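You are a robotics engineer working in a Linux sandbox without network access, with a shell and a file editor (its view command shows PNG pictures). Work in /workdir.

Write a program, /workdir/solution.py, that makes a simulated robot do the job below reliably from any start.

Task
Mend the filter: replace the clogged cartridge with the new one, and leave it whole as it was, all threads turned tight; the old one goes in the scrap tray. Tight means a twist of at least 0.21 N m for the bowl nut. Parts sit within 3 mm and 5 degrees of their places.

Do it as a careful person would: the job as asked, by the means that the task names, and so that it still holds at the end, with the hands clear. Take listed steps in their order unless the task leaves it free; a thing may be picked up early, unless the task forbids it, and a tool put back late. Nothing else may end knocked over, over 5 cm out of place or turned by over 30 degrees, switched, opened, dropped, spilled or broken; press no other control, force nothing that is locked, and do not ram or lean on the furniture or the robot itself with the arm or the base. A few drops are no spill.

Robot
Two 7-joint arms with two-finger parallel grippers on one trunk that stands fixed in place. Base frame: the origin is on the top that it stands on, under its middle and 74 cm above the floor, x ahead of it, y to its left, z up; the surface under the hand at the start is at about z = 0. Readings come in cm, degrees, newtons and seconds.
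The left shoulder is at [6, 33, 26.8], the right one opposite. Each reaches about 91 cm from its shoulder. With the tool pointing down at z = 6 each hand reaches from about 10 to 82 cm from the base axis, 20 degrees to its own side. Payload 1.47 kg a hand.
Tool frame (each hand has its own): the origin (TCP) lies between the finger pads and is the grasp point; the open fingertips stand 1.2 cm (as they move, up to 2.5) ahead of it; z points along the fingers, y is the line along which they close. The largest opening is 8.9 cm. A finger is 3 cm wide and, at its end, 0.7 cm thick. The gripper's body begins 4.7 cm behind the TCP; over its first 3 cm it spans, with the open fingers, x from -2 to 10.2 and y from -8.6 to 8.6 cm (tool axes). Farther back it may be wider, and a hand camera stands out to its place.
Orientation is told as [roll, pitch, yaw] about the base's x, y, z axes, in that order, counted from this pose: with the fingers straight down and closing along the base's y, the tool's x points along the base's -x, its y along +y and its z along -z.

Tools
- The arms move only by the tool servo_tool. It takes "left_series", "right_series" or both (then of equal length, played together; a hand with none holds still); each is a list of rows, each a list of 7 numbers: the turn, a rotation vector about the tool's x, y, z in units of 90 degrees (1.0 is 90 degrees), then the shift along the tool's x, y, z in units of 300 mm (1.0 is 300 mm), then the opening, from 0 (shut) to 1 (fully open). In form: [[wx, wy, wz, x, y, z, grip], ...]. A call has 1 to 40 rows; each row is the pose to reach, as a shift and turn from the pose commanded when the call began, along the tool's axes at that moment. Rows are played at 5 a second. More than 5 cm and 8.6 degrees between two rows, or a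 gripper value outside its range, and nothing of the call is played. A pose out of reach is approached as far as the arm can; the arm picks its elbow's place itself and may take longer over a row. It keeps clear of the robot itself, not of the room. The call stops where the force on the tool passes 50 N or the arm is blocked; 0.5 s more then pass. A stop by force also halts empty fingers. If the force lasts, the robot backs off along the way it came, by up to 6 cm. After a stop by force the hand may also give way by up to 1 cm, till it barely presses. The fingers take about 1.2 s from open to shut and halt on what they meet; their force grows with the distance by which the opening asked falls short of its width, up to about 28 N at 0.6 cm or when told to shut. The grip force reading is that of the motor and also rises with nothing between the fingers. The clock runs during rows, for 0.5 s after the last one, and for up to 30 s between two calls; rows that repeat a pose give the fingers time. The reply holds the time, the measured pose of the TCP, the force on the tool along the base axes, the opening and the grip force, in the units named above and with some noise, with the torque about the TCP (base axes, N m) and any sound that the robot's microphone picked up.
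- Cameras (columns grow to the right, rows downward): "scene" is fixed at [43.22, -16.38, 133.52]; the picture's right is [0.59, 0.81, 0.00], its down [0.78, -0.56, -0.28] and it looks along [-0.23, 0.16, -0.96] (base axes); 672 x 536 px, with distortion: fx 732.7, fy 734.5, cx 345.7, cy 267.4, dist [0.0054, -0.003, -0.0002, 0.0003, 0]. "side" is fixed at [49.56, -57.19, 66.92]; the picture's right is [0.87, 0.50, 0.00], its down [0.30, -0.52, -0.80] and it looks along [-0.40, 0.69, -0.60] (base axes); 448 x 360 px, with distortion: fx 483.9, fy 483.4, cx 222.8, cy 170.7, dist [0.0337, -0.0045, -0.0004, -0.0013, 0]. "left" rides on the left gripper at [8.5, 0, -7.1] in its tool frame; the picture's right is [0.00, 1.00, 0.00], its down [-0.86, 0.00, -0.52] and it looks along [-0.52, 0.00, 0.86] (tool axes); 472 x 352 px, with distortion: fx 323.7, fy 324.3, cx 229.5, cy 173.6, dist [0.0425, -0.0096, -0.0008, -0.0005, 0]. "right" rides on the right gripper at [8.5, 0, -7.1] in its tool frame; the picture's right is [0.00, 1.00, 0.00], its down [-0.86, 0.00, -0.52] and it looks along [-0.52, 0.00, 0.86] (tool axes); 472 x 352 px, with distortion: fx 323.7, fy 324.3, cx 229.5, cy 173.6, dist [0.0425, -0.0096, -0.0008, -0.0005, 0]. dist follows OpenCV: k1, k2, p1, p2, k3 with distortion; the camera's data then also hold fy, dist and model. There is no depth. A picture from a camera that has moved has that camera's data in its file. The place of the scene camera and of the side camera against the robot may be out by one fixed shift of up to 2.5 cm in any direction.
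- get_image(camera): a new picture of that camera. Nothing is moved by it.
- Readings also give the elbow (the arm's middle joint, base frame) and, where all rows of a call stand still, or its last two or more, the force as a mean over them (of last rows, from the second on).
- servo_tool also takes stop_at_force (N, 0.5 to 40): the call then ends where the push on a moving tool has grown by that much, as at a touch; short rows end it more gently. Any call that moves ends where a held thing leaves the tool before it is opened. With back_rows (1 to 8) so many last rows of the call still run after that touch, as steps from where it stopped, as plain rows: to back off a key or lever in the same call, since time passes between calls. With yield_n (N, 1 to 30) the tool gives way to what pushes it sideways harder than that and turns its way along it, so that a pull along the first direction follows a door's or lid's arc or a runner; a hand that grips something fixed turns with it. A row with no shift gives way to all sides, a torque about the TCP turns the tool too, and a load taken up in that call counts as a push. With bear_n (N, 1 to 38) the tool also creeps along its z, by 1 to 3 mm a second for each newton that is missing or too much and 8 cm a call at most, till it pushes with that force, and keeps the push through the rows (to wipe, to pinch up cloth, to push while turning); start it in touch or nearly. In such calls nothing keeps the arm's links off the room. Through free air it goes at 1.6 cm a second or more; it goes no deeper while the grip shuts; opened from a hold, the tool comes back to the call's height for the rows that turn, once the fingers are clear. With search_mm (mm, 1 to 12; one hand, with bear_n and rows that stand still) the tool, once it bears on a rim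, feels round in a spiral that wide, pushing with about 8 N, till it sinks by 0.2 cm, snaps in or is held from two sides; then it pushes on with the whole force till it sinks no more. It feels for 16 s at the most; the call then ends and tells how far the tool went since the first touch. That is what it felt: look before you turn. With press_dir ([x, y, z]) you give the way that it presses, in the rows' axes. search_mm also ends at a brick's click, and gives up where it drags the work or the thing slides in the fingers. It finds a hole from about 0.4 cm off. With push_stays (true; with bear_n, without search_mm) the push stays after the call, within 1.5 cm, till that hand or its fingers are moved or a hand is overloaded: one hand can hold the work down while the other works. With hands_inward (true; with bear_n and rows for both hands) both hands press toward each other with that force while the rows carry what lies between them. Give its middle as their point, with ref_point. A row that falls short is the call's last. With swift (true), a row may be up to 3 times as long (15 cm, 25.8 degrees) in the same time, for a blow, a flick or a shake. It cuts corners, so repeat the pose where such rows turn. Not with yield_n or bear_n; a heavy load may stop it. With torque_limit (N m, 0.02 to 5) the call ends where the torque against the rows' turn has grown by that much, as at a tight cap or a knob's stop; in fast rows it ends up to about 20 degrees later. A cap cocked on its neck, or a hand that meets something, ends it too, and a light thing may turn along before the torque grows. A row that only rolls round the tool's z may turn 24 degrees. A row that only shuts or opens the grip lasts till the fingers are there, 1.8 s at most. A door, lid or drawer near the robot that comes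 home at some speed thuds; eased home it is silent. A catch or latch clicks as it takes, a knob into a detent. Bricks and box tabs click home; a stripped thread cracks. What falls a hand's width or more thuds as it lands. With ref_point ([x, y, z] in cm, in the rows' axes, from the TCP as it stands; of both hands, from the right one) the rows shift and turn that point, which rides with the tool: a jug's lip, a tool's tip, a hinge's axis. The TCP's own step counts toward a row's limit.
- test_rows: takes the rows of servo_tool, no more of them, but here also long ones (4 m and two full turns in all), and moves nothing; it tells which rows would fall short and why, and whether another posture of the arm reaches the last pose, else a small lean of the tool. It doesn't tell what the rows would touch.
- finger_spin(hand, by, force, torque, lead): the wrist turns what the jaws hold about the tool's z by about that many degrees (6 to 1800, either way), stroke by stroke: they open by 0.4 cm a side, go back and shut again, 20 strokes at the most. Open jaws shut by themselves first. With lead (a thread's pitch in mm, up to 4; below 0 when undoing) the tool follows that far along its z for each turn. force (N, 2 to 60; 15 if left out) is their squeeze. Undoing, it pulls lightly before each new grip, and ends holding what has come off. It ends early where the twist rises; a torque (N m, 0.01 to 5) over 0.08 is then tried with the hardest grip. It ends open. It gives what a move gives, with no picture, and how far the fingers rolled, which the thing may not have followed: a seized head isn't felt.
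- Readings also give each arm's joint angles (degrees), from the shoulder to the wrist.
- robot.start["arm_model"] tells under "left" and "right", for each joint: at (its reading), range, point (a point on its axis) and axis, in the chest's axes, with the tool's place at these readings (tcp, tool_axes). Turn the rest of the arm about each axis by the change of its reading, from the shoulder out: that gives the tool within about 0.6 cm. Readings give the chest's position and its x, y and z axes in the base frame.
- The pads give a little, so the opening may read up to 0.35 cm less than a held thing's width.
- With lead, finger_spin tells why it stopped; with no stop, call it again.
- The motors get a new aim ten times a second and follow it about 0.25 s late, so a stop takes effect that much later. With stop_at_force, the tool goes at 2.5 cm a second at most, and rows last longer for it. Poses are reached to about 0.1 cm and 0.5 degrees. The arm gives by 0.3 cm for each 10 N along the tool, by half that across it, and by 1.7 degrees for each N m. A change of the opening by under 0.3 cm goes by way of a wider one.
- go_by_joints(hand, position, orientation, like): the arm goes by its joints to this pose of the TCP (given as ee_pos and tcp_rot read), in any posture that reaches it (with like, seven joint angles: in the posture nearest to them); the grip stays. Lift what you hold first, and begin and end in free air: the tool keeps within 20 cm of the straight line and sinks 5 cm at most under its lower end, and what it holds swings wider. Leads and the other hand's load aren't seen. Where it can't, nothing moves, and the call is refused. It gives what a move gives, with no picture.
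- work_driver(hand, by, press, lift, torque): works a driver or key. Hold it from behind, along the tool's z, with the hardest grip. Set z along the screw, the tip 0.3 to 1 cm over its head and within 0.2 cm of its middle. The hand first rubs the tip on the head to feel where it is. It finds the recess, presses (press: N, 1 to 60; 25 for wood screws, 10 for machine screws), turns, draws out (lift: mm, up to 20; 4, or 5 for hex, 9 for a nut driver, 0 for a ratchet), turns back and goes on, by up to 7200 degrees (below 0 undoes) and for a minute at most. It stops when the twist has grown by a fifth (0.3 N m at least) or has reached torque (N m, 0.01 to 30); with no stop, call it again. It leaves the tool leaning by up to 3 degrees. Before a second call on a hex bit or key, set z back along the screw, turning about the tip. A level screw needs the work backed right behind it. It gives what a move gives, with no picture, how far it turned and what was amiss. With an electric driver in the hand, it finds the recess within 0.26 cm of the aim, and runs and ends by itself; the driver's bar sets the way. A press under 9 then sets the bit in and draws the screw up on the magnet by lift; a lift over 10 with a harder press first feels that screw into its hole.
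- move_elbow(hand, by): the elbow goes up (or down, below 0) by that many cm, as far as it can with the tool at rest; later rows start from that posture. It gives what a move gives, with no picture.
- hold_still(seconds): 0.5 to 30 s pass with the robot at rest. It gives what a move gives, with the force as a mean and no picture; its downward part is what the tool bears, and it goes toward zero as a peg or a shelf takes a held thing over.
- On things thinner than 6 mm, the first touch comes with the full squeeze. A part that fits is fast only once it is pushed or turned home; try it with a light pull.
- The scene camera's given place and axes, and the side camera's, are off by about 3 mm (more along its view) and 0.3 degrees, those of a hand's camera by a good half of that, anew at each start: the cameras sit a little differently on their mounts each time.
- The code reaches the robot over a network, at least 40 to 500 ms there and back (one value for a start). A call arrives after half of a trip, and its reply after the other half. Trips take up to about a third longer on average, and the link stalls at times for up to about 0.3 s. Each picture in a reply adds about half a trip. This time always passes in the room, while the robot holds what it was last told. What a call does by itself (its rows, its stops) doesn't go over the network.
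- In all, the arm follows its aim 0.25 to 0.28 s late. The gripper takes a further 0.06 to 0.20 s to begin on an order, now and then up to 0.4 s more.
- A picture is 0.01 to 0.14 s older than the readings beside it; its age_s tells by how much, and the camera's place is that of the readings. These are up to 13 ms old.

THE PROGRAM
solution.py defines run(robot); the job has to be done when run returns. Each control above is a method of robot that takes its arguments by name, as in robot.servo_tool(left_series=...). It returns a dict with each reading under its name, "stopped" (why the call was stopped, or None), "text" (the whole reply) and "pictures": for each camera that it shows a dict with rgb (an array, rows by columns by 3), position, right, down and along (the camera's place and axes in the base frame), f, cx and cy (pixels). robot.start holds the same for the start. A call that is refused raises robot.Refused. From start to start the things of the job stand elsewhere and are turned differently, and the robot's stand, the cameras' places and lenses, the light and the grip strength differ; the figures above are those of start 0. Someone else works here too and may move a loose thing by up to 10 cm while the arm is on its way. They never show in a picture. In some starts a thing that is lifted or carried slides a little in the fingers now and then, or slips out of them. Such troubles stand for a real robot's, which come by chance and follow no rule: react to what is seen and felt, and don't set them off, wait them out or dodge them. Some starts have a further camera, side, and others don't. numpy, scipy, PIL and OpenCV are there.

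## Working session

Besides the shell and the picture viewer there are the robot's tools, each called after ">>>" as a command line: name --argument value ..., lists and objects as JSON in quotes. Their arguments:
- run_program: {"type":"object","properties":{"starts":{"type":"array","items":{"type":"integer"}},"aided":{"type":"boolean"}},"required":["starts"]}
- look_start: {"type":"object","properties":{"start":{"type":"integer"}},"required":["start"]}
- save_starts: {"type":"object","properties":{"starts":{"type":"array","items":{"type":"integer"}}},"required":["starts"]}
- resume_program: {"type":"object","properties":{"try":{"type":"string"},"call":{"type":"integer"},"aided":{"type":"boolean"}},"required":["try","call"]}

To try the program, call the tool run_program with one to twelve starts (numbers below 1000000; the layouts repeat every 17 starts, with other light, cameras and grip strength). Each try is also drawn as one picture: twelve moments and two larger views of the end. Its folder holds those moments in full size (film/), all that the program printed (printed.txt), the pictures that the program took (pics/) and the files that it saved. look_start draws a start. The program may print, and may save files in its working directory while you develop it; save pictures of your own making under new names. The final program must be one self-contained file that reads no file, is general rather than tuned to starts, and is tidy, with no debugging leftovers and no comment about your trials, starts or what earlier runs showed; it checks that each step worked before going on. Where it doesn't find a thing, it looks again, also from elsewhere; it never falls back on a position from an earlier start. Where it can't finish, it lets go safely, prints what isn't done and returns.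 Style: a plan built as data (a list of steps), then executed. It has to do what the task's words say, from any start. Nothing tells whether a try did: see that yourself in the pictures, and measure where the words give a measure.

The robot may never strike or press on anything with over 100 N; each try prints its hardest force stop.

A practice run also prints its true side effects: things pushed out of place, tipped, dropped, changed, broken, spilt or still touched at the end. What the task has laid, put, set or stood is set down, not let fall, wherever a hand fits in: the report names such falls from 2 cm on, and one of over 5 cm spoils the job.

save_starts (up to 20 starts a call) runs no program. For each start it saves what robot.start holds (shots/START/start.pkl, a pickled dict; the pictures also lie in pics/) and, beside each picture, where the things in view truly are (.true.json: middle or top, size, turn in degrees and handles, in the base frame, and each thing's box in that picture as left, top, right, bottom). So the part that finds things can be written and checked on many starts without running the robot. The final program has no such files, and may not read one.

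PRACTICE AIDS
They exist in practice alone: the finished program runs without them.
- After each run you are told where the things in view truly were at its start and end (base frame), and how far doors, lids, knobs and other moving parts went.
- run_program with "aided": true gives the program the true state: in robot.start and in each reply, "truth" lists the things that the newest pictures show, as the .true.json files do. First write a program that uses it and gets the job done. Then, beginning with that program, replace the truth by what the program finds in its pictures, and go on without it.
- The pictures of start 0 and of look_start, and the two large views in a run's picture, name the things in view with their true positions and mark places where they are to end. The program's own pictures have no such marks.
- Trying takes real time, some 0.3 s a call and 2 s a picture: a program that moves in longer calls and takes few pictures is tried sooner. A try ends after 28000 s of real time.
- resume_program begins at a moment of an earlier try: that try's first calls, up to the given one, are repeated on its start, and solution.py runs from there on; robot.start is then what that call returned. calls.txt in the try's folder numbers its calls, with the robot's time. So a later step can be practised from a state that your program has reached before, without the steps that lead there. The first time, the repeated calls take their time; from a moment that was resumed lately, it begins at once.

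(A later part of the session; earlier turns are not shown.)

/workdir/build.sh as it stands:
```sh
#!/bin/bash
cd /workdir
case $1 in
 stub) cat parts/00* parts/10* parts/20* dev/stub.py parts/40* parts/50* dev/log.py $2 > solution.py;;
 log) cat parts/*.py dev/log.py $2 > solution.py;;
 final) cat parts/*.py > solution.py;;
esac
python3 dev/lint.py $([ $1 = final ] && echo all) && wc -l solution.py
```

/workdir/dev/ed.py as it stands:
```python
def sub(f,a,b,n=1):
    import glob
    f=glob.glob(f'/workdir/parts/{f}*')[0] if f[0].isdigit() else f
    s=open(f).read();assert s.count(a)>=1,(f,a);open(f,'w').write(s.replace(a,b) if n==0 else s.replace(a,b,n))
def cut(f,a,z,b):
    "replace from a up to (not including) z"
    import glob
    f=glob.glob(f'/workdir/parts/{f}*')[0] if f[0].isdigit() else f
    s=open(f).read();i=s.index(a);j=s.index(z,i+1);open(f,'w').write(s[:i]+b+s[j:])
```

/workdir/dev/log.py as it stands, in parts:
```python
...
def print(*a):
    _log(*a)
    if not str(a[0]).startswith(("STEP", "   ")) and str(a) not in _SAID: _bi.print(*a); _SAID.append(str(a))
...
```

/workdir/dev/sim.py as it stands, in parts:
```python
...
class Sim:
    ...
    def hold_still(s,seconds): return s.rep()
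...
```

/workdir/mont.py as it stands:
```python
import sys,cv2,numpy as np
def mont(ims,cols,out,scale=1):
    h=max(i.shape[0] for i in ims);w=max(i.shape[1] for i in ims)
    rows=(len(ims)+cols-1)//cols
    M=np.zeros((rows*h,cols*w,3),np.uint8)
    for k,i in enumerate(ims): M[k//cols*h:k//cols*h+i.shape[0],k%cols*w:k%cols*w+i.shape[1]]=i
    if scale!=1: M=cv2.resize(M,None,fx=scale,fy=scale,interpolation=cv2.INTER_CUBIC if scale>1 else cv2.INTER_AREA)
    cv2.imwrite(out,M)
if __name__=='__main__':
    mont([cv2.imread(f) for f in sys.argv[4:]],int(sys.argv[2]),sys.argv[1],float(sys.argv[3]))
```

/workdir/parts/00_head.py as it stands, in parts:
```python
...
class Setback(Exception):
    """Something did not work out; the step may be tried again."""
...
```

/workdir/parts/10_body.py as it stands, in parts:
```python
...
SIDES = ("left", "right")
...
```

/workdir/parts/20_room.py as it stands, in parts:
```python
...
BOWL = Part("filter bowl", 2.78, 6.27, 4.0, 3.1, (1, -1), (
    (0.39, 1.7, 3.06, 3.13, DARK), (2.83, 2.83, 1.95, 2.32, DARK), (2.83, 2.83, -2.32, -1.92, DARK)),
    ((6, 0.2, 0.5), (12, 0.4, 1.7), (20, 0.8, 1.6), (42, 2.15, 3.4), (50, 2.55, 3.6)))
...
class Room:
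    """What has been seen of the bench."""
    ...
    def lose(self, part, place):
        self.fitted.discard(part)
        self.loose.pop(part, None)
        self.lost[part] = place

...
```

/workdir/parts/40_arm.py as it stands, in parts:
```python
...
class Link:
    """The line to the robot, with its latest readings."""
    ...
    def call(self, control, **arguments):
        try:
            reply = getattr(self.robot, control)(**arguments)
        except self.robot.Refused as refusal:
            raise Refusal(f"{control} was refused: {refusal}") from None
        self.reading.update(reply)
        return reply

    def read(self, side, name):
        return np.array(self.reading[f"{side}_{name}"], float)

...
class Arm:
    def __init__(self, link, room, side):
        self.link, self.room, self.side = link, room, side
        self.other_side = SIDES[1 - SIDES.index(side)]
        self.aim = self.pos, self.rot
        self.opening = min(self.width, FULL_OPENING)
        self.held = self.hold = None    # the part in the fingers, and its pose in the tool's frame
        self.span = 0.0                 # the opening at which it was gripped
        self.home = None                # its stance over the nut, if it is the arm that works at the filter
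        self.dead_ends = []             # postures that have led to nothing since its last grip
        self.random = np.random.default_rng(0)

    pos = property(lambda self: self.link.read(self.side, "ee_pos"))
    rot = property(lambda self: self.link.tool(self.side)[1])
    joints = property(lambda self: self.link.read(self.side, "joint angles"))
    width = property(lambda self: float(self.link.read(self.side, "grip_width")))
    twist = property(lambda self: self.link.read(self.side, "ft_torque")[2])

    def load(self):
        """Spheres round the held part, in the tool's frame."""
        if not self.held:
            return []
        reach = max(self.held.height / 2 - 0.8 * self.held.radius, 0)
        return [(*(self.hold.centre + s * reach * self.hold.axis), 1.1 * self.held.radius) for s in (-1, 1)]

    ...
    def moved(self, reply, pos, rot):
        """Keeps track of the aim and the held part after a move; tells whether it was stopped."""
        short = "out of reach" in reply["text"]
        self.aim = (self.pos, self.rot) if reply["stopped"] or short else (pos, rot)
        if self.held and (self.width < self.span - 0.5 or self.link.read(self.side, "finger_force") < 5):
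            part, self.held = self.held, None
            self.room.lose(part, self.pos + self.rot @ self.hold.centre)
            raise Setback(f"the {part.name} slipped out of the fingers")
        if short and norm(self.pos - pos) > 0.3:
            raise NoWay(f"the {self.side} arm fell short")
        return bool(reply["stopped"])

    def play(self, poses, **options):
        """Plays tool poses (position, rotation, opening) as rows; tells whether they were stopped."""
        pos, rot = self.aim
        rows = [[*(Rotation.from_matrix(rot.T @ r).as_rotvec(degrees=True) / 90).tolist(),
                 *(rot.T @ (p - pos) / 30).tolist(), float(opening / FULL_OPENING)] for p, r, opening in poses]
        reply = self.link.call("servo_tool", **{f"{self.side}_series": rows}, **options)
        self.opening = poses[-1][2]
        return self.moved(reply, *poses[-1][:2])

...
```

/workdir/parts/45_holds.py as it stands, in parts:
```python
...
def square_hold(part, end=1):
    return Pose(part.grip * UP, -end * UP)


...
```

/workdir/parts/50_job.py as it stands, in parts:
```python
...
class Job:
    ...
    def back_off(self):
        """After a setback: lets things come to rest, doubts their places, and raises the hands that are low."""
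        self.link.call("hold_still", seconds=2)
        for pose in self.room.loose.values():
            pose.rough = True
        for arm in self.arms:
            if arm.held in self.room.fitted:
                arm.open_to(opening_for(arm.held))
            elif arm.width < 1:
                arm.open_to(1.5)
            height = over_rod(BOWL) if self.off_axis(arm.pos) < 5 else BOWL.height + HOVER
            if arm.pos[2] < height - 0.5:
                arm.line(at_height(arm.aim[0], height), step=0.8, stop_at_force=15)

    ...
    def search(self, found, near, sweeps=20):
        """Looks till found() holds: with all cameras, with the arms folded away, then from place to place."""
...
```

View /workdir/v/a.png

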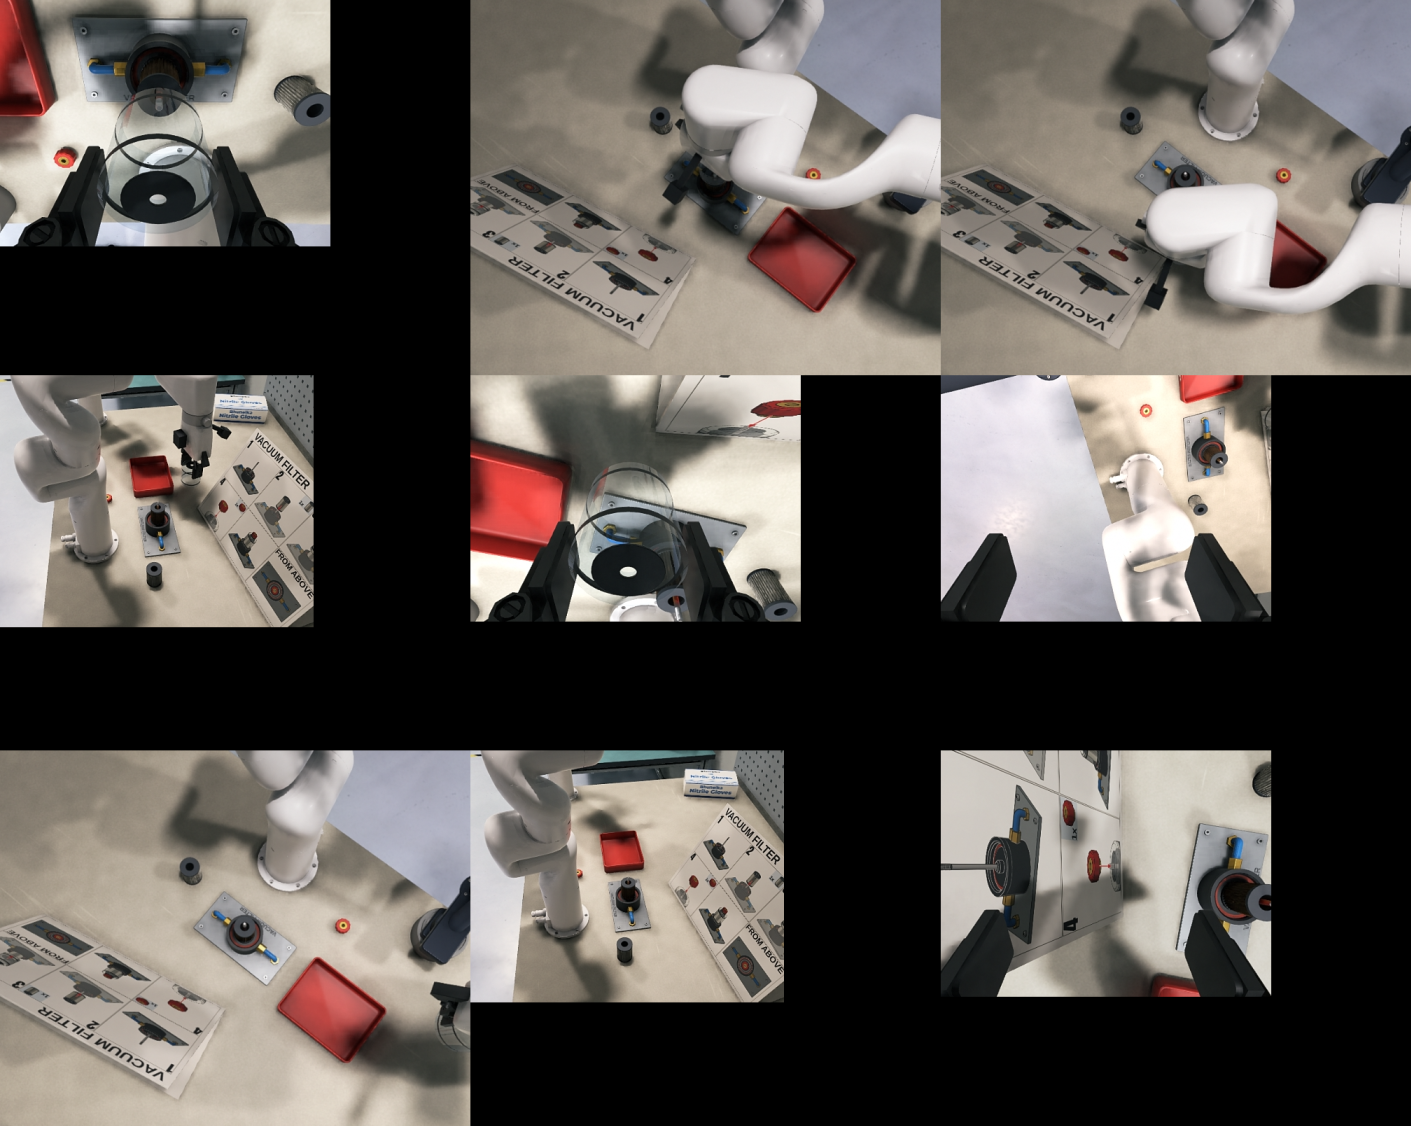

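```bash
cd /workdir && cp solution.py dev/final_v1.py && cat > solution.py <<'E'
def run(robot):
    print(robot.start["text"])
    for _ in range(3):
        r = robot.hold_still(seconds=0.5)
        print(r["clock"], r["left_grip_width"], r["left_finger_force"], r["right_grip_width"], r["right_finger_force"])
E
grep -n "" runs/030_start409/calls.txt | grep -B6 -A3 hold_still; cat dev/log.py; cat dev/ed.py
```

```text
234:234 357.9 s servo_tool
235:235 358.8 s servo_tool
236:236 360.9 s servo_tool
237:237 364.4 s servo_tool
238:238 364.6 s get_image
239:239 366.3 s go_by_joints
240:240 369.0 s hold_still
241:241 370.3 s servo_tool
242:242 370.5 s get_image
243:243 381.4 s get_image


# ---- development logging
import pickle as _pk, time as _tm, traceback as _tb
np.set_printoptions(precision=2, suppress=True, linewidth=200)
TRUTH = {}
_LOG = open("log.txt", "w", buffering=1)
import builtins as _bi
def _log(*a): _bi.print(*a, file=_LOG)
def print(*a):
    _log(*a)
    if not str(a[0]).startswith(("STEP", "   ")) and str(a) not in _SAID: _bi.print(*a); _SAID.append(str(a))
_SAID = []
_N = [0]
_call0, _run0 = Link.call, run
def _truth(reply):
    out = []
    for t in reply.get("truth") or []:
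        old = TRUTH.get(t["name"])
        if old and (old.get("centre", old.get("top")) != t.get("centre", t.get("top")) or old.get("tilt") != t.get("tilt") or old["yaw"] != t["yaw"]):
            out.append(f'{t["name"][:6]}{t.get("centre", t.get("top"))} y{t["yaw"]:.0f} t{t.get("tilt")}')
        TRUTH[t["name"]] = t
    return " ".join(out)
def _call(self, control, **kw):
    cpu = _tm.process_time() - _N[1]
    try: r = _call0(self, control, **kw)
    except Refusal as e:
        _log("REFUSED", e, np.round(kw.get("like", [])), str(kw)[:300] if control != "go_by_joints" else ""); raise
    _N[0] += 1
    tr = _truth(r)
    if control == "get_image":
        p = dict(r["pictures"][kw["camera"]]); p["rgb"] = cv2.imencode(".png", p["rgb"])[1]
        who = [f.name for f in _tb.extract_stack()[-6:-1]]
        _pk.dump(dict(pic=p, camera=kw["camera"], reading={k: v for k, v in self.reading.items() if k not in ("pictures", "arm_model", "truth")}, truth=dict(TRUTH), who=who), open(f'v{_N[0]:04d}_{kw["camera"]}.pkl', "wb"))
        _log(f'{_N[0]} {r.get("clock")} image {kw["camera"]} {tr}' + (f' cpu {cpu:.1f}' if cpu > 1 else ''))
    else:
        s = kw.get("hand") or ("left" if "left_series" in kw else "right" if "right_series" in kw else _N[2]); _N[2] = s
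        g = lambda n: r.get(f"{s}_{n}")
        ex = " | ".join(l for l in r["text"].split("\n") if not l.startswith(("left_", "right_", "chest", "head pan", "clock", "left joints", "right joints")))
        opts = {k: v for k, v in kw.items() if not k.endswith("series") and k not in ("hand", "position", "orientation", "like")}
        q = ""
        if control == "go_by_joints": q = f'q{np.round(g("joint angles")).astype(int).tolist()} dq {np.abs(np.subtract(g("joint angles"), kw["like"])).max():.0f}'
        _log(f'{_N[0]} {r.get("clock")} {control[:5]} {s[0]} {g("ee_pos")} {g("tcp_rot")} F{g("wrist_force")} T{g("ft_torque")[2]} w{g("grip_width")}/{g("finger_force")} {q} {opts or ""} {"STOP" if r["stopped"] else ""} {ex[:150]} {tr}' + (f' cpu {cpu:.1f}' if cpu > 1 else ''))
    _N[1] = _tm.process_time()
    return r
Link.call = _call
def _trace(cls, name):
    f = getattr(cls, name)
    def g(self, *a, **k):
        r = f(self, *a, **k)
        sh = lambda x: x.name[:7] if isinstance(x, Part) else x.side if isinstance(x, Arm) else f"{x.centre}{x.axis}{'r' * x.rough}" if isinstance(x, Pose) else f"{x.origin[:2]}y{x.yaw:.0f}" if isinstance(x, Site) else f"{x:.2f}" if isinstance(x, float) else "" if isinstance(x, (View, Stance)) else "(" + " ".join(map(sh, x[:4])) + ")" if isinstance(x, (list, tuple)) else str(x)
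        if name == "survey": _log("   survey", a[0], *map(sh, (self.room.tray, self.room.leaflet, *[i for i in self.room.loose.items() if i[1].rough], *self.room.lost)))
        elif name == "measure_nut": _log("   nut", self.room.plate.origin, self.mounts[a[0]])
        else: _log("  ", name, *map(sh, a[:2]), "->", sh(r))
        return r
    setattr(cls, name, g)
for _n in "survey measure_nut locate on_rod in_hand".split(): _trace(Eyes, _n)
_carry0 = carry_out
def carry_out(job, title, *a):
    _log("STEP", title); return _carry0(job, title, *a)
def run(robot):
    _N[:] = [0, _tm.process_time(), "left"]
    _truth(robot.start)
    try: _run0(robot)
    except Exception as e:
        _log(_tb.format_exc()); print("CRASH", repr(e)[:200])
def sub(f,a,b,n=1):
    import glob
    f=glob.glob(f'/workdir/parts/{f}*')[0] if f[0].isdigit() else f
    s=open(f).read();assert s.count(a)>=1,(f,a);open(f,'w').write(s.replace(a,b) if n==0 else s.replace(a,b,n))
def cut(f,a,z,b):
    "replace from a up to (not including) z"
    import glob
    f=glob.glob(f'/workdir/parts/{f}*')[0] if f[0].isdigit() else f
    s=open(f).read();i=s.index(a);j=s.index(z,i+1);open(f,'w').write(s[:i]+b+s[j:])
```

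>>> resume_program --try "030_start412" --call 169

```text
start 412: the program ran to its end; ended at 291 s after 3 calls; force stops 0; side effects: vf bowl is still touched; picture: runs/031_start412/film.png
truly, at the start (base frame, cm): new cartridge middle [20.5, -46.8, 2.8], turned -43.0 degrees; filter bowl middle [24.0, -30.0, 7.2], turned -90.0 degrees; bowl nut middle [24.0, -30.0, 11.2], turned -90.0 degrees; clogged cartridge middle [24.0, -30.0, 6.8], turned -90.0 degrees; scrap top [25.0, -8.0, 0.4], turned -90.0 degrees; vacuum filter leaflet middle [51.0, -42.7, 13.3], turned -79.0 degrees; scrap tray middle [25.0, -8.0, 1.8], turned -90.0 degrees
truly, at the end (base frame, cm): new cartridge middle [20.5, -46.8, 2.8], turned -43.0 degrees; filter bowl middle [35.0, -22.1, 13.6], turned -75.0 degrees; bowl nut middle [10.0, -16.0, 0.9], turned -29.0 degrees; clogged cartridge middle [24.0, -30.0, 6.8], turned -90.0 degrees; scrap top [25.0, -8.0, 0.4], turned -90.0 degrees; scrap tray middle [25.0, -8.0, 1.8], turned -90.0 degrees; vacuum filter leaflet middle [51.0, -42.7, 13.3], turned -79.0 degrees
clock: 286.8
left_ee_pos: [34.85, -22.02, 16.87]
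left_tcp_rot: [0.0, -0.3, -164.4]
left_wrist_force: [-0.4, 0.1, -0.7]
left_ft_torque: [0.01, 0.01, 0.02]
left_grip_width: 5.6
left_finger_force: 2.4
left_joint angles: [66.6, 32.6, -5.9, 82.0, 3.9, 65.6, 75.7]
left_elbow: [14.45, 14.4, 49.07]
right_ee_pos: [-0.0, -10.46, 53.98]
right_tcp_rot: [0.0, -0.1, -105.0]
right_wrist_force: [0.4, 0.6, -0.1]
right_ft_torque: [0.02, -0.01, 0.05]
right_grip_width: 8.86
right_finger_force: 0.1
right_joint angles: [100.3, -29.9, 2.2, 89.9, 1.4, 120.1, 27.9]
right_elbow: [7.7, -42.87, 54.85]
chest position: [-0.01, 0.0, 26.81]
chest axes: [[1.0, 0.0001, 0.0], [-0.0001, 1.0, 0.0], [0.0, 0.0, 1.0]]
288.2 5.6 27.8 8.86 0.1
289.5 5.6 27.8 8.86 0.0
290.9 5.6 27.3 8.86 0.1
```

```bash
cd /workdir/runs/030_start412/pics && python3 /workdir/mont.py /workdir/v/a.png 5 0.6 221_left.png 223_side.png 226_left.png 228_side.png 232_left.png 234_side.png 235_left.png 242_side.png 248_left.png $(ls *_side.png | sort -n | sed -n '12p;20p;30p;40p;60p;$p'); ls *_side.png | sort -n | sed -n '12p;20p;30p;40p;60p;$p'
```

```text
257_side.png
411_side.png
875_side.png
877_side.png
```

View /workdir/v/a.png

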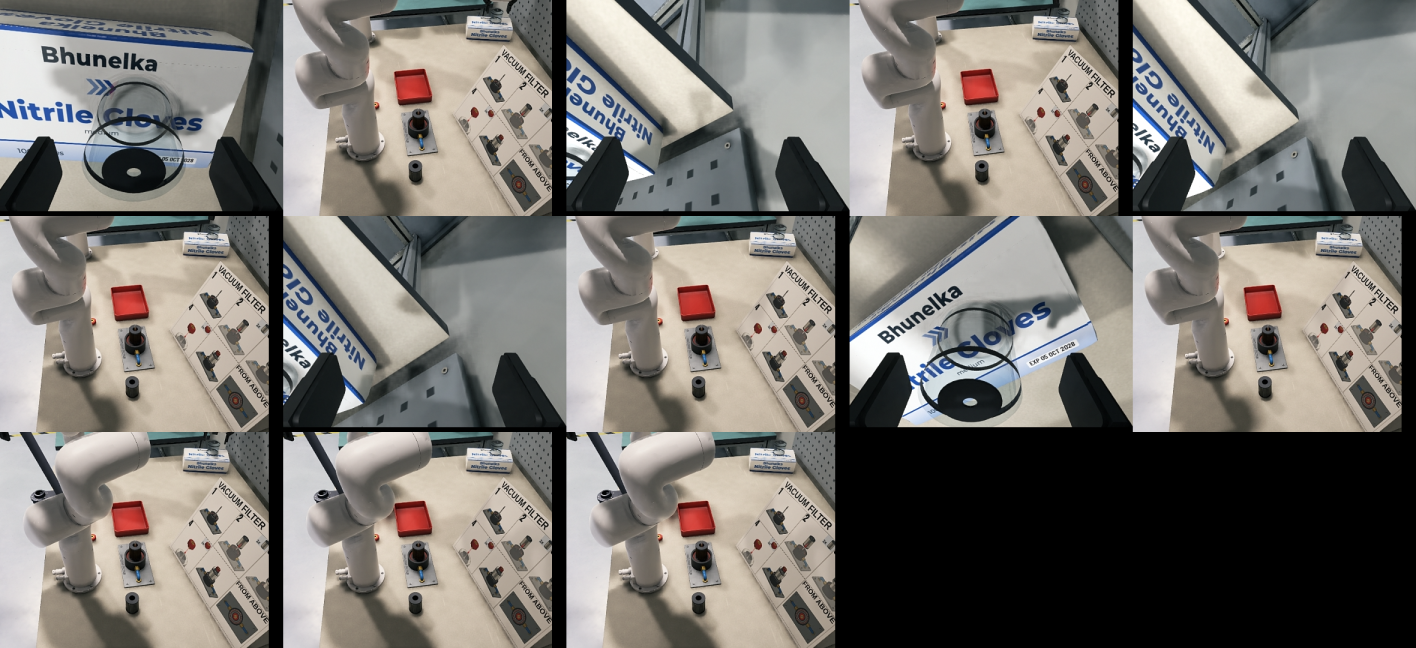

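```bash
cd /workdir && cp -r parts parts_old3 && python3 - <<'E'
exec(open('dev/ed.py').read())
cut('40','''        if self.held and (self.width < self.span - 0.5''','''        if short and norm(''','''        if self.held:
            self.check_grip()
''')
sub('40','''    def play(self, poses''','''    def check_grip(self):
        """Where the grip reads weak or narrow, it is read again; the fingers shut if the part is gone."""
        for _ in range(3):
            if self.width > self.span - 0.5 and self.link.read(self.side, "finger_force") > 5:
                break
            self.link.call("hold_still", seconds=1)
            self.span = self.width
        if self.is_shut:
            part, self.held = self.held, None
            self.room.lose(part, self.pos + self.rot @ self.hold.centre)
            raise Setback(f"the {part.name} slipped out of the fingers")

    def play(self, poses''')
sub('40','''    twist = property(''','''    is_shut = property(lambda self: self.width < 1)
    twist = property(''')
sub('50','elif arm.width < 1:','elif arm.is_shut:')
sub('40','# the opening at which it was gripped','# the opening at which it is gripped')
E
./build.sh log; cat lg.sh sl.sh; cat dev/drop2.py dev/drop3.py
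```

```text
1891 solution.py
#!/bin/bash
# lg.sh run start : compact log
grep -vE '^\s+(File|~|\^|raise|self\.|action|try|return|arm\.|if )|^Traceback|^$' runs/$1_start$2/log.txt | sed -E "s/stopped in row ([0-9]+) \((left|right) hand\): the (force|torque)[^;]*;[^|]*(measured one|tool got|is now[a-z ]*)?/row\1 /; s/\{'stop_at_force': ([0-9.]+)\}/sf\1/; s/, /,/g; s/ +/ /g"
#!/bin/bash
# short log
./lg.sh $1 $2 | sed -E 's/F\[[^]]*\] T[-0-9.]+ //; s/^([0-9]+) [0-9.]+ /\1 /; s/ dq [0-9] / /; s/None image/img/; s/ cpu [0-9.]+$//' | grep -vE '^[0-9]+ img [a-z]+ *$'

# practice only: lets a carried part go now and then, to exercise the recovery
_DROP = dict(rng=None, left={NUT: 3, BOWL: 2, NEW: 2, OLD: 1}, busy=False)
_play1, _swing1 = Arm.play, Arm.swing
def _maybe(self):
    if _DROP["rng"] is None:
        _DROP["rng"] = np.random.default_rng(int(self.link.reading["pictures"][next(iter(self.link.reading["pictures"]))]["rgb"].sum()) if self.link.reading["pictures"] else int(abs(self.pos.sum()) * 1000))
    part, rng = self.held, _DROP["rng"]
    if _DROP["busy"] or not part or part in self.room.fitted or not _DROP["left"][part] or self.pos[2] < part.height + 4 or rng.random() > .14: return
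    _DROP["left"][part] -= 1; _DROP["busy"] = True
    pos, rot = self.aim; over = norm((pos - self.room.plate.origin)[:2]) < 3
    ax = heading(rng.random() * 360); v = heading(rng.random() * 360) * rng.uniform(0, .08 if over else .7); a = rng.uniform(0, 2 if over else 4)
    if over and pos[2] < over_rod(part) - 2.2: v, a = 0 * v, 0
    _DROP["from"] = np.round(self.room.plate.to_local(pos)).astype(int).tolist()
    self.held = None; w = min(self.span + 2.5, 8.9)
    try: self.play([(pos + v * k, rot @ Rotation.from_rotvec(ax * a * k, degrees=True).as_matrix(), 0 if k < 3 else w) for k in range(1, 5)])
    except Setback: pass
    self.open_to(w); self.line(pos, rot); self.held = part
    try: self.open_to(0)
    finally: _DROP["busy"] = False
def _play(self, poses, **o):
    if not poses[-1][2]: _maybe(self)
    return _play1(self, poses, **o)
def _swing(self, a, b): _maybe(self); return _swing1(self, a, b)
Arm.play, Arm.swing = _play, _swing
_find0 = Job.find
def _find(self, part):
    lost = part in self.room.lost
    _find0(self, part)
    if lost: t = TRUTH[part.name]; print("F", part.name[:6], _DROP.get("from"), np.round(self.room.plate.to_local(np.array(t["centre"]))).astype(int).tolist(), t["tilt"], self.room.loose[part].end if part in self.room.loose else "rod", _N[0])
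Job.find = _find
_print1 = print
def print(*a): (_log if "slipped" in a[0] or "mended" in a[0] else _print1)(*a)
del PLAN[9]

# practice only: lets a carried part go now and then, to exercise the recovery
_DROP = dict(rng=None, left={NUT: 2, BOWL: 2, NEW: 1, OLD: 1}, busy=False)
_play1, _swing1 = Arm.play, Arm.swing
def _maybe(self):
    if _DROP["rng"] is None:
        _DROP["rng"] = np.random.default_rng(int(self.link.reading["pictures"][next(iter(self.link.reading["pictures"]))]["rgb"].sum()) if self.link.reading["pictures"] else int(abs(self.pos.sum()) * 1000))
    part, rng = self.held, _DROP["rng"]
    if _DROP["busy"] or not part or part in self.room.fitted or not _DROP["left"][part] or self.pos[2] < part.height + 4 or rng.random() > (.3 if norm((self.pos - self.room.plate.origin)[:2]) < 7 else .02): return
    _DROP["left"][part] -= 1; _DROP["busy"] = True
    pos, rot = self.aim; over = norm((pos - self.room.plate.origin)[:2]) < 3
    ax = heading(rng.random() * 360); v = heading(rng.random() * 360) * rng.uniform(0, .45 if over else .7); a = rng.uniform(0, 2 if over else 4)
    if over and pos[2] < over_rod(part) - 2.2: v, a = 0 * v, 0
    _DROP["from"] = np.round(self.room.plate.to_local(pos)).astype(int).tolist()
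    self.held = None; w = min(self.span + 2.5, 8.9)
    try: self.play([(pos + v * k, rot @ Rotation.from_rotvec(ax * a * k, degrees=True).as_matrix(), 0 if k < 3 else w) for k in range(1, 5)])
    except Setback: pass
    self.open_to(w); self.line(pos, rot); self.held = part
    try: self.open_to(0)
    finally: _DROP["busy"] = False
def _play(self, poses, **o):
    if not poses[-1][2]: _maybe(self)
    return _play1(self, poses, **o)
def _swing(self, a, b): _maybe(self); return _swing1(self, a, b)
Arm.play, Arm.swing = _play, _swing
_find0 = Job.find
def _find(self, part):
    lost = part in self.room.lost
    _find0(self, part)
    if lost: t = TRUTH[part.name]; print("F", part.name[:6], _DROP.get("from"), np.round(self.room.plate.to_local(np.array(t["centre"]))).astype(int).tolist(), t["tilt"], self.room.loose[part].end if part in self.room.loose else "rod", _N[0])
Job.find = _find
_print1 = print
def print(*a): (_log if "slipped" in a[0] or "mended" in a[0] else _print1)(*a)
del PLAN[9]
_find1 = Job.find
def _find2(self, part):
    if TRUTH.get(part.name, {"centre": [0, 0, 0]})["centre"][2] < -5: raise KeyboardInterrupt
    try: _find1(self, part)
    except Setback as e:
        if "not found" in str(e):
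            _DROP["nf"] = _DROP.get("nf", 0) + 1
            if _DROP["nf"] > 1: raise KeyboardInterrupt
        raise
Job.find = _find2
_run1 = run
def run(robot):
    try: _run1(robot)
    except KeyboardInterrupt: print("ABORT")
```

>>> run_program --starts '[412,409]' --aided true

```text
start 412: the program ran to its end; ended at 717 s after 409 calls; force stops 0; side effects: none; picture: runs/032_start412/film.png
truly, at the start (base frame, cm): new cartridge middle [20.5, -46.8, 2.8], turned -43.0 degrees; filter bowl middle [24.0, -30.0, 7.2], turned -90.0 degrees; bowl nut middle [24.0, -30.0, 11.2], turned -90.0 degrees; clogged cartridge middle [24.0, -30.0, 6.8], turned -90.0 degrees; scrap top [25.0, -8.0, 0.4], turned -90.0 degrees; vacuum filter leaflet middle [51.0, -42.7, 13.3], turned -79.0 degrees; scrap tray middle [25.0, -8.0, 1.8], turned -90.0 degrees
truly, at the end (base frame, cm): new cartridge middle [24.1, -30.0, 6.8], turned 131.0 degrees; filter bowl middle [24.0, -30.0, 7.2], turned -70.0 degrees; bowl nut middle [24.0, -30.0, 11.2], turned -104.0 degrees; clogged cartridge middle [24.9, -7.8, 3.2], turned -86.0 degrees; scrap top [25.0, -8.0, 0.4], turned -90.0 degrees
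The bowl nut took a twist of 0.38 N m.
The filter is mended, and the clogged cartridge is in the scrap tray.

start 409: the program ran to its end; ended at 618 s after 390 calls; force stops 0; side effects: none; picture: runs/032_start409/film.png
truly, at the start (base frame, cm): new cartridge middle [20.5, 7.3, 2.8], turned 99.0 degrees; filter bowl middle [45.0, 11.0, 7.2], turned 180.0 degrees; bowl nut middle [45.0, 11.0, 11.2], turned 180.0 degrees; clogged cartridge middle [45.0, 11.0, 6.8], turned 180.0 degrees; scrap top [67.0, 10.0, 0.4], turned 180.0 degrees; vacuum filter leaflet middle [57.3, -23.8, 13.3], turned -170.0 degrees
truly, at the end (base frame, cm): new cartridge middle [45.0, 11.1, 6.8], turned 155.0 degrees; filter bowl middle [45.0, 10.9, 7.2], turned -175.0 degrees; bowl nut middle [45.0, 11.0, 11.2], turned 116.0 degrees; clogged cartridge middle [67.3, 9.9, 3.2], turned -165.0 degrees; scrap top [67.0, 10.0, 0.4], turned 180.0 degrees; vacuum filter leaflet middle [57.3, -23.8, 13.3], turned -170.0 degrees
The bowl nut took a twist of 0.37 N m.
The filter is mended, and the clogged cartridge is in the scrap tray.
```

```bash
cd /workdir && grep -n "hold_" runs/032_start4*/log.txt | head; python3 - <<'E'
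import glob,re
for f in sorted(glob.glob('runs/*/log.txt')):
    if f.split('/')[1][:3] in ('026','027'): continue
    prev=None
    for l in open(f):
        m=re.search(r' w([-0-9.]+)/([-0-9.]+) ',l)
        if not m: continue
        w,F=float(m[1]),float(m[2])
        if prev and prev[1]>12 and prev[0]>2 and (abs(w-prev[0])<0.4 and F<0.7*prev[1] or w<prev[0]-0.3):
            print(f.split('/')[1],prev,re.sub(r' +',' ',l)[:230].strip())
        prev=(w,F)
E
```

```text
019_start10 (2.96, 27.6) 147 184.6 servo l [45.01, 24.97, 3.49] [0.0, 0.2, -164.8] F[0.7, 0.7, 0.6] T0.01 w2.86/5.6 {'stop_at_force': 4} bowl n[44.9, 25.0, 1.6] y-90 t2
019_start7 (4.01, 27.1) 198 329.4 servo r [21.11, 9.86, 7.93] [0.0, -0.1, -29.8] F[-0.2, 0.0, -0.5] T-0.01 w0.0/20.9 {'stop_at_force': 4} STOP stopped in row 11 (right hand): the held thing left the tool; the commanded pose is now the measured one clogge
020_start23 (3.87, 27.4) 444 580.2 servo r [36.88, 21.02, 10.51] [-0.1, -0.1, -119.8] F[0.3, -0.2, -0.7] T0.02 w3.87/12.8 clogge[36.9, 21.0, 7.7] y-166 t0
020_start32 (5.58, 27.9) 171 238.1 go_by l [27.01, 8.98, 13.21] [0.0, 0.1, 150.0] F[-1.3, -0.4, 0.5] T0.02 w0.01/15.4 q[51, -21, -2, 155, -1, 46, 20] dq 1 STOP heard: thud | stopped (left hand): the held thing left the tool; the commanded pose is now the
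020_start36 (5.53, 27.5) 212 310.1 go_by r [9.74, 19.34, 16.15] [15.5, 5.7, -42.4] F[0.8, -0.3, 0.4] T0.03 w4.49/0.0 q[74, 6, 14, 127, -13, 32, -40] dq 4 filter[7.6, 22.4, 4.8] y103 t123
022_start111 (2.96, 27.6) 227 408.7 go_by r [26.23, 20.6, 13.64] [1.3, 2.1, 179.6] F[0.3, 0.3, 0.6] T-0.01 w2.52/0.6 q[77, 25, -8, 99, 1, 57, 70] dq 1 head pan, tilt: [17.4, 68.8] bowl n[22.3, 20.5, 2.6] y157 t35
022_start113 (3.9, 26.7) 201 313.7 servo r [41.85, -6.0, 9.69] [0.1, -0.2, 165.1] F[-0.6, 0.0, -0.6] T-0.02 w0.0/22.8 {'stop_at_force': 4} STOP stopped in row 8 (right hand): the held thing left the tool; the commanded pose is now the measured one new ca[
024_start122 (3.87, 28.1) 247 504.3 servo l [9.07, -23.08, 7.39] [0.1, -33.1, -85.0] F[1.0, -0.3, 0.2] T-0.01 w0.01/23.1 {'stop_at_force': 15} STOP stopped in row 9 (left hand): the held thing left the tool; the commanded pose is now the measured one clogg
028_start315 (2.96, 28.1) 264 400.9 go_by r [20.45, 19.49, 17.93] [0.6, 0.3, -143.1] F[0.0, 0.0, -0.2] T0.01 w0.01/21.1 q[97, 18, -25, 104, 8, 60, 32] dq 3 STOP stopped (right hand): the held thing left the tool; the commanded pose is now the measured one
029_start315 (2.97, 28.3) 153 217.4 servo r [16.04, 20.01, 16.83] [0.1, 0.1, -84.9] F[0.1, -0.1, -1.0] T-0.03 w2.97/15.9 {'stop_at_force': 15} bowl n[16.1, 19.9, 15.0] y177 t0
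```

```bash
cd /workdir && cat parts/*.py > solution.py && cat >> solution.py <<'E'

def run(robot):
    link, room = Link(robot), Room()
    side = min(SIDES, key=lambda s: link.read(s, "grip_width"))
    arm = Arm(link, room, side)
    arm.held, arm.hold, arm.span = BOWL, square_hold(BOWL), 5.58
    print(side, arm.width, link.read(side, "finger_force"))
    try:
        arm.check_grip()
    except Setback as e:
        print("setback", e)
    print(arm.held and arm.held.name, arm.width, link.read(side, "finger_force"), link.reading["clock"])
E
```

```text
(no output)
```

>>> resume_program --try "030_start412" --call 169

```text
start 412: the program ran to its end; ended at 289 s after 1 calls; force stops 0; side effects: vf bowl is still touched; picture: runs/033_start412/film.png
truly, at the start (base frame, cm): new cartridge middle [20.5, -46.8, 2.8], turned -43.0 degrees; filter bowl middle [24.0, -30.0, 7.2], turned -90.0 degrees; bowl nut middle [24.0, -30.0, 11.2], turned -90.0 degrees; clogged cartridge middle [24.0, -30.0, 6.8], turned -90.0 degrees; scrap top [25.0, -8.0, 0.4], turned -90.0 degrees; vacuum filter leaflet middle [51.0, -42.7, 13.3], turned -79.0 degrees; scrap tray middle [25.0, -8.0, 1.8], turned -90.0 degrees
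truly, at the end (base frame, cm): new cartridge middle [20.5, -46.8, 2.8], turned -43.0 degrees; filter bowl middle [35.0, -22.1, 13.4], turned -80.0 degrees; bowl nut middle [10.0, -16.0, 0.9], turned -29.0 degrees; clogged cartridge middle [24.0, -30.0, 6.8], turned -90.0 degrees; scrap tray middle [25.0, -8.0, 1.8], turned -90.0 degrees; vacuum filter leaflet middle [51.0, -42.7, 13.3], turned -79.0 degrees
left 5.56 2.4
filter bowl 5.56 27.1 288.7
```

>>> resume_program --try "030_start409" --call 239

```text
start 409: the program ran to its end; ended at 368 s after 1 calls; force stops 0; side effects: none; picture: runs/034_start409/film.png
truly, at the start (base frame, cm): new cartridge middle [20.5, 7.3, 2.8], turned 99.0 degrees; filter bowl middle [45.0, 11.0, 7.2], turned 180.0 degrees; bowl nut middle [45.0, 11.0, 11.2], turned 180.0 degrees; clogged cartridge middle [45.0, 11.0, 6.8], turned 180.0 degrees; scrap top [67.0, 10.0, 0.4], turned 180.0 degrees; vacuum filter leaflet middle [57.3, -23.8, 13.3], turned -170.0 degrees
truly, at the end (base frame, cm): new cartridge middle [44.9, 11.0, 6.8], turned 155.0 degrees; filter bowl middle [33.2, -0.5, 2.8], turned -20.0 degrees; bowl nut middle [45.0, 27.1, 0.9], turned -78.0 degrees; clogged cartridge middle [67.3, 9.9, 3.2], turned -165.0 degrees; scrap top [67.0, 10.0, 0.4], turned 180.0 degrees; scrap tray middle [67.0, 10.0, 1.8], turned 180.0 degrees; vacuum filter leaflet middle [57.3, -23.8, 13.3], turned -170.0 degrees
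left 5.55 0.0
setback the filter bowl slipped out of the fingers
None 0.0 23.5 368.0
```

```bash
cd /workdir && ./build.sh final && cp solution.py dev/final_v2.py && diff dev/final_v1.py solution.py
```

```text
unused ['beads'] ['run']
long []
1825 solution.py
998c998
<         self.span = 0.0                 # the opening at which it was gripped
---
>         self.span = 0.0                 # the opening at which it is gripped
1006a1007
>     is_shut = property(lambda self: self.width < 1)
1152,1155c1153,1154
<         if self.held and (self.width < self.span - 0.5 or self.link.read(self.side, "finger_force") < 5):
<             part, self.held = self.held, None
<             self.room.lose(part, self.pos + self.rot @ self.hold.centre)
<             raise Setback(f"the {part.name} slipped out of the fingers")
---
>         if self.held:
>             self.check_grip()
1159a1159,1170
>     def check_grip(self):
>         """Where the grip reads weak or narrow, it is read again; the fingers shut if the part is gone."""
>         for _ in range(3):
>             if self.width > self.span - 0.5 and self.link.read(self.side, "finger_force") > 5:
>                 break
>             self.link.call("hold_still", seconds=1)
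>             self.span = self.width
>         if self.is_shut:
>             part, self.held = self.held, None
>             self.room.lose(part, self.pos + self.rot @ self.hold.centre)
>             raise Setback(f"the {part.name} slipped out of the fingers")
> 
1364c1375
<             elif arm.width < 1:
---
>             elif arm.is_shut:
```

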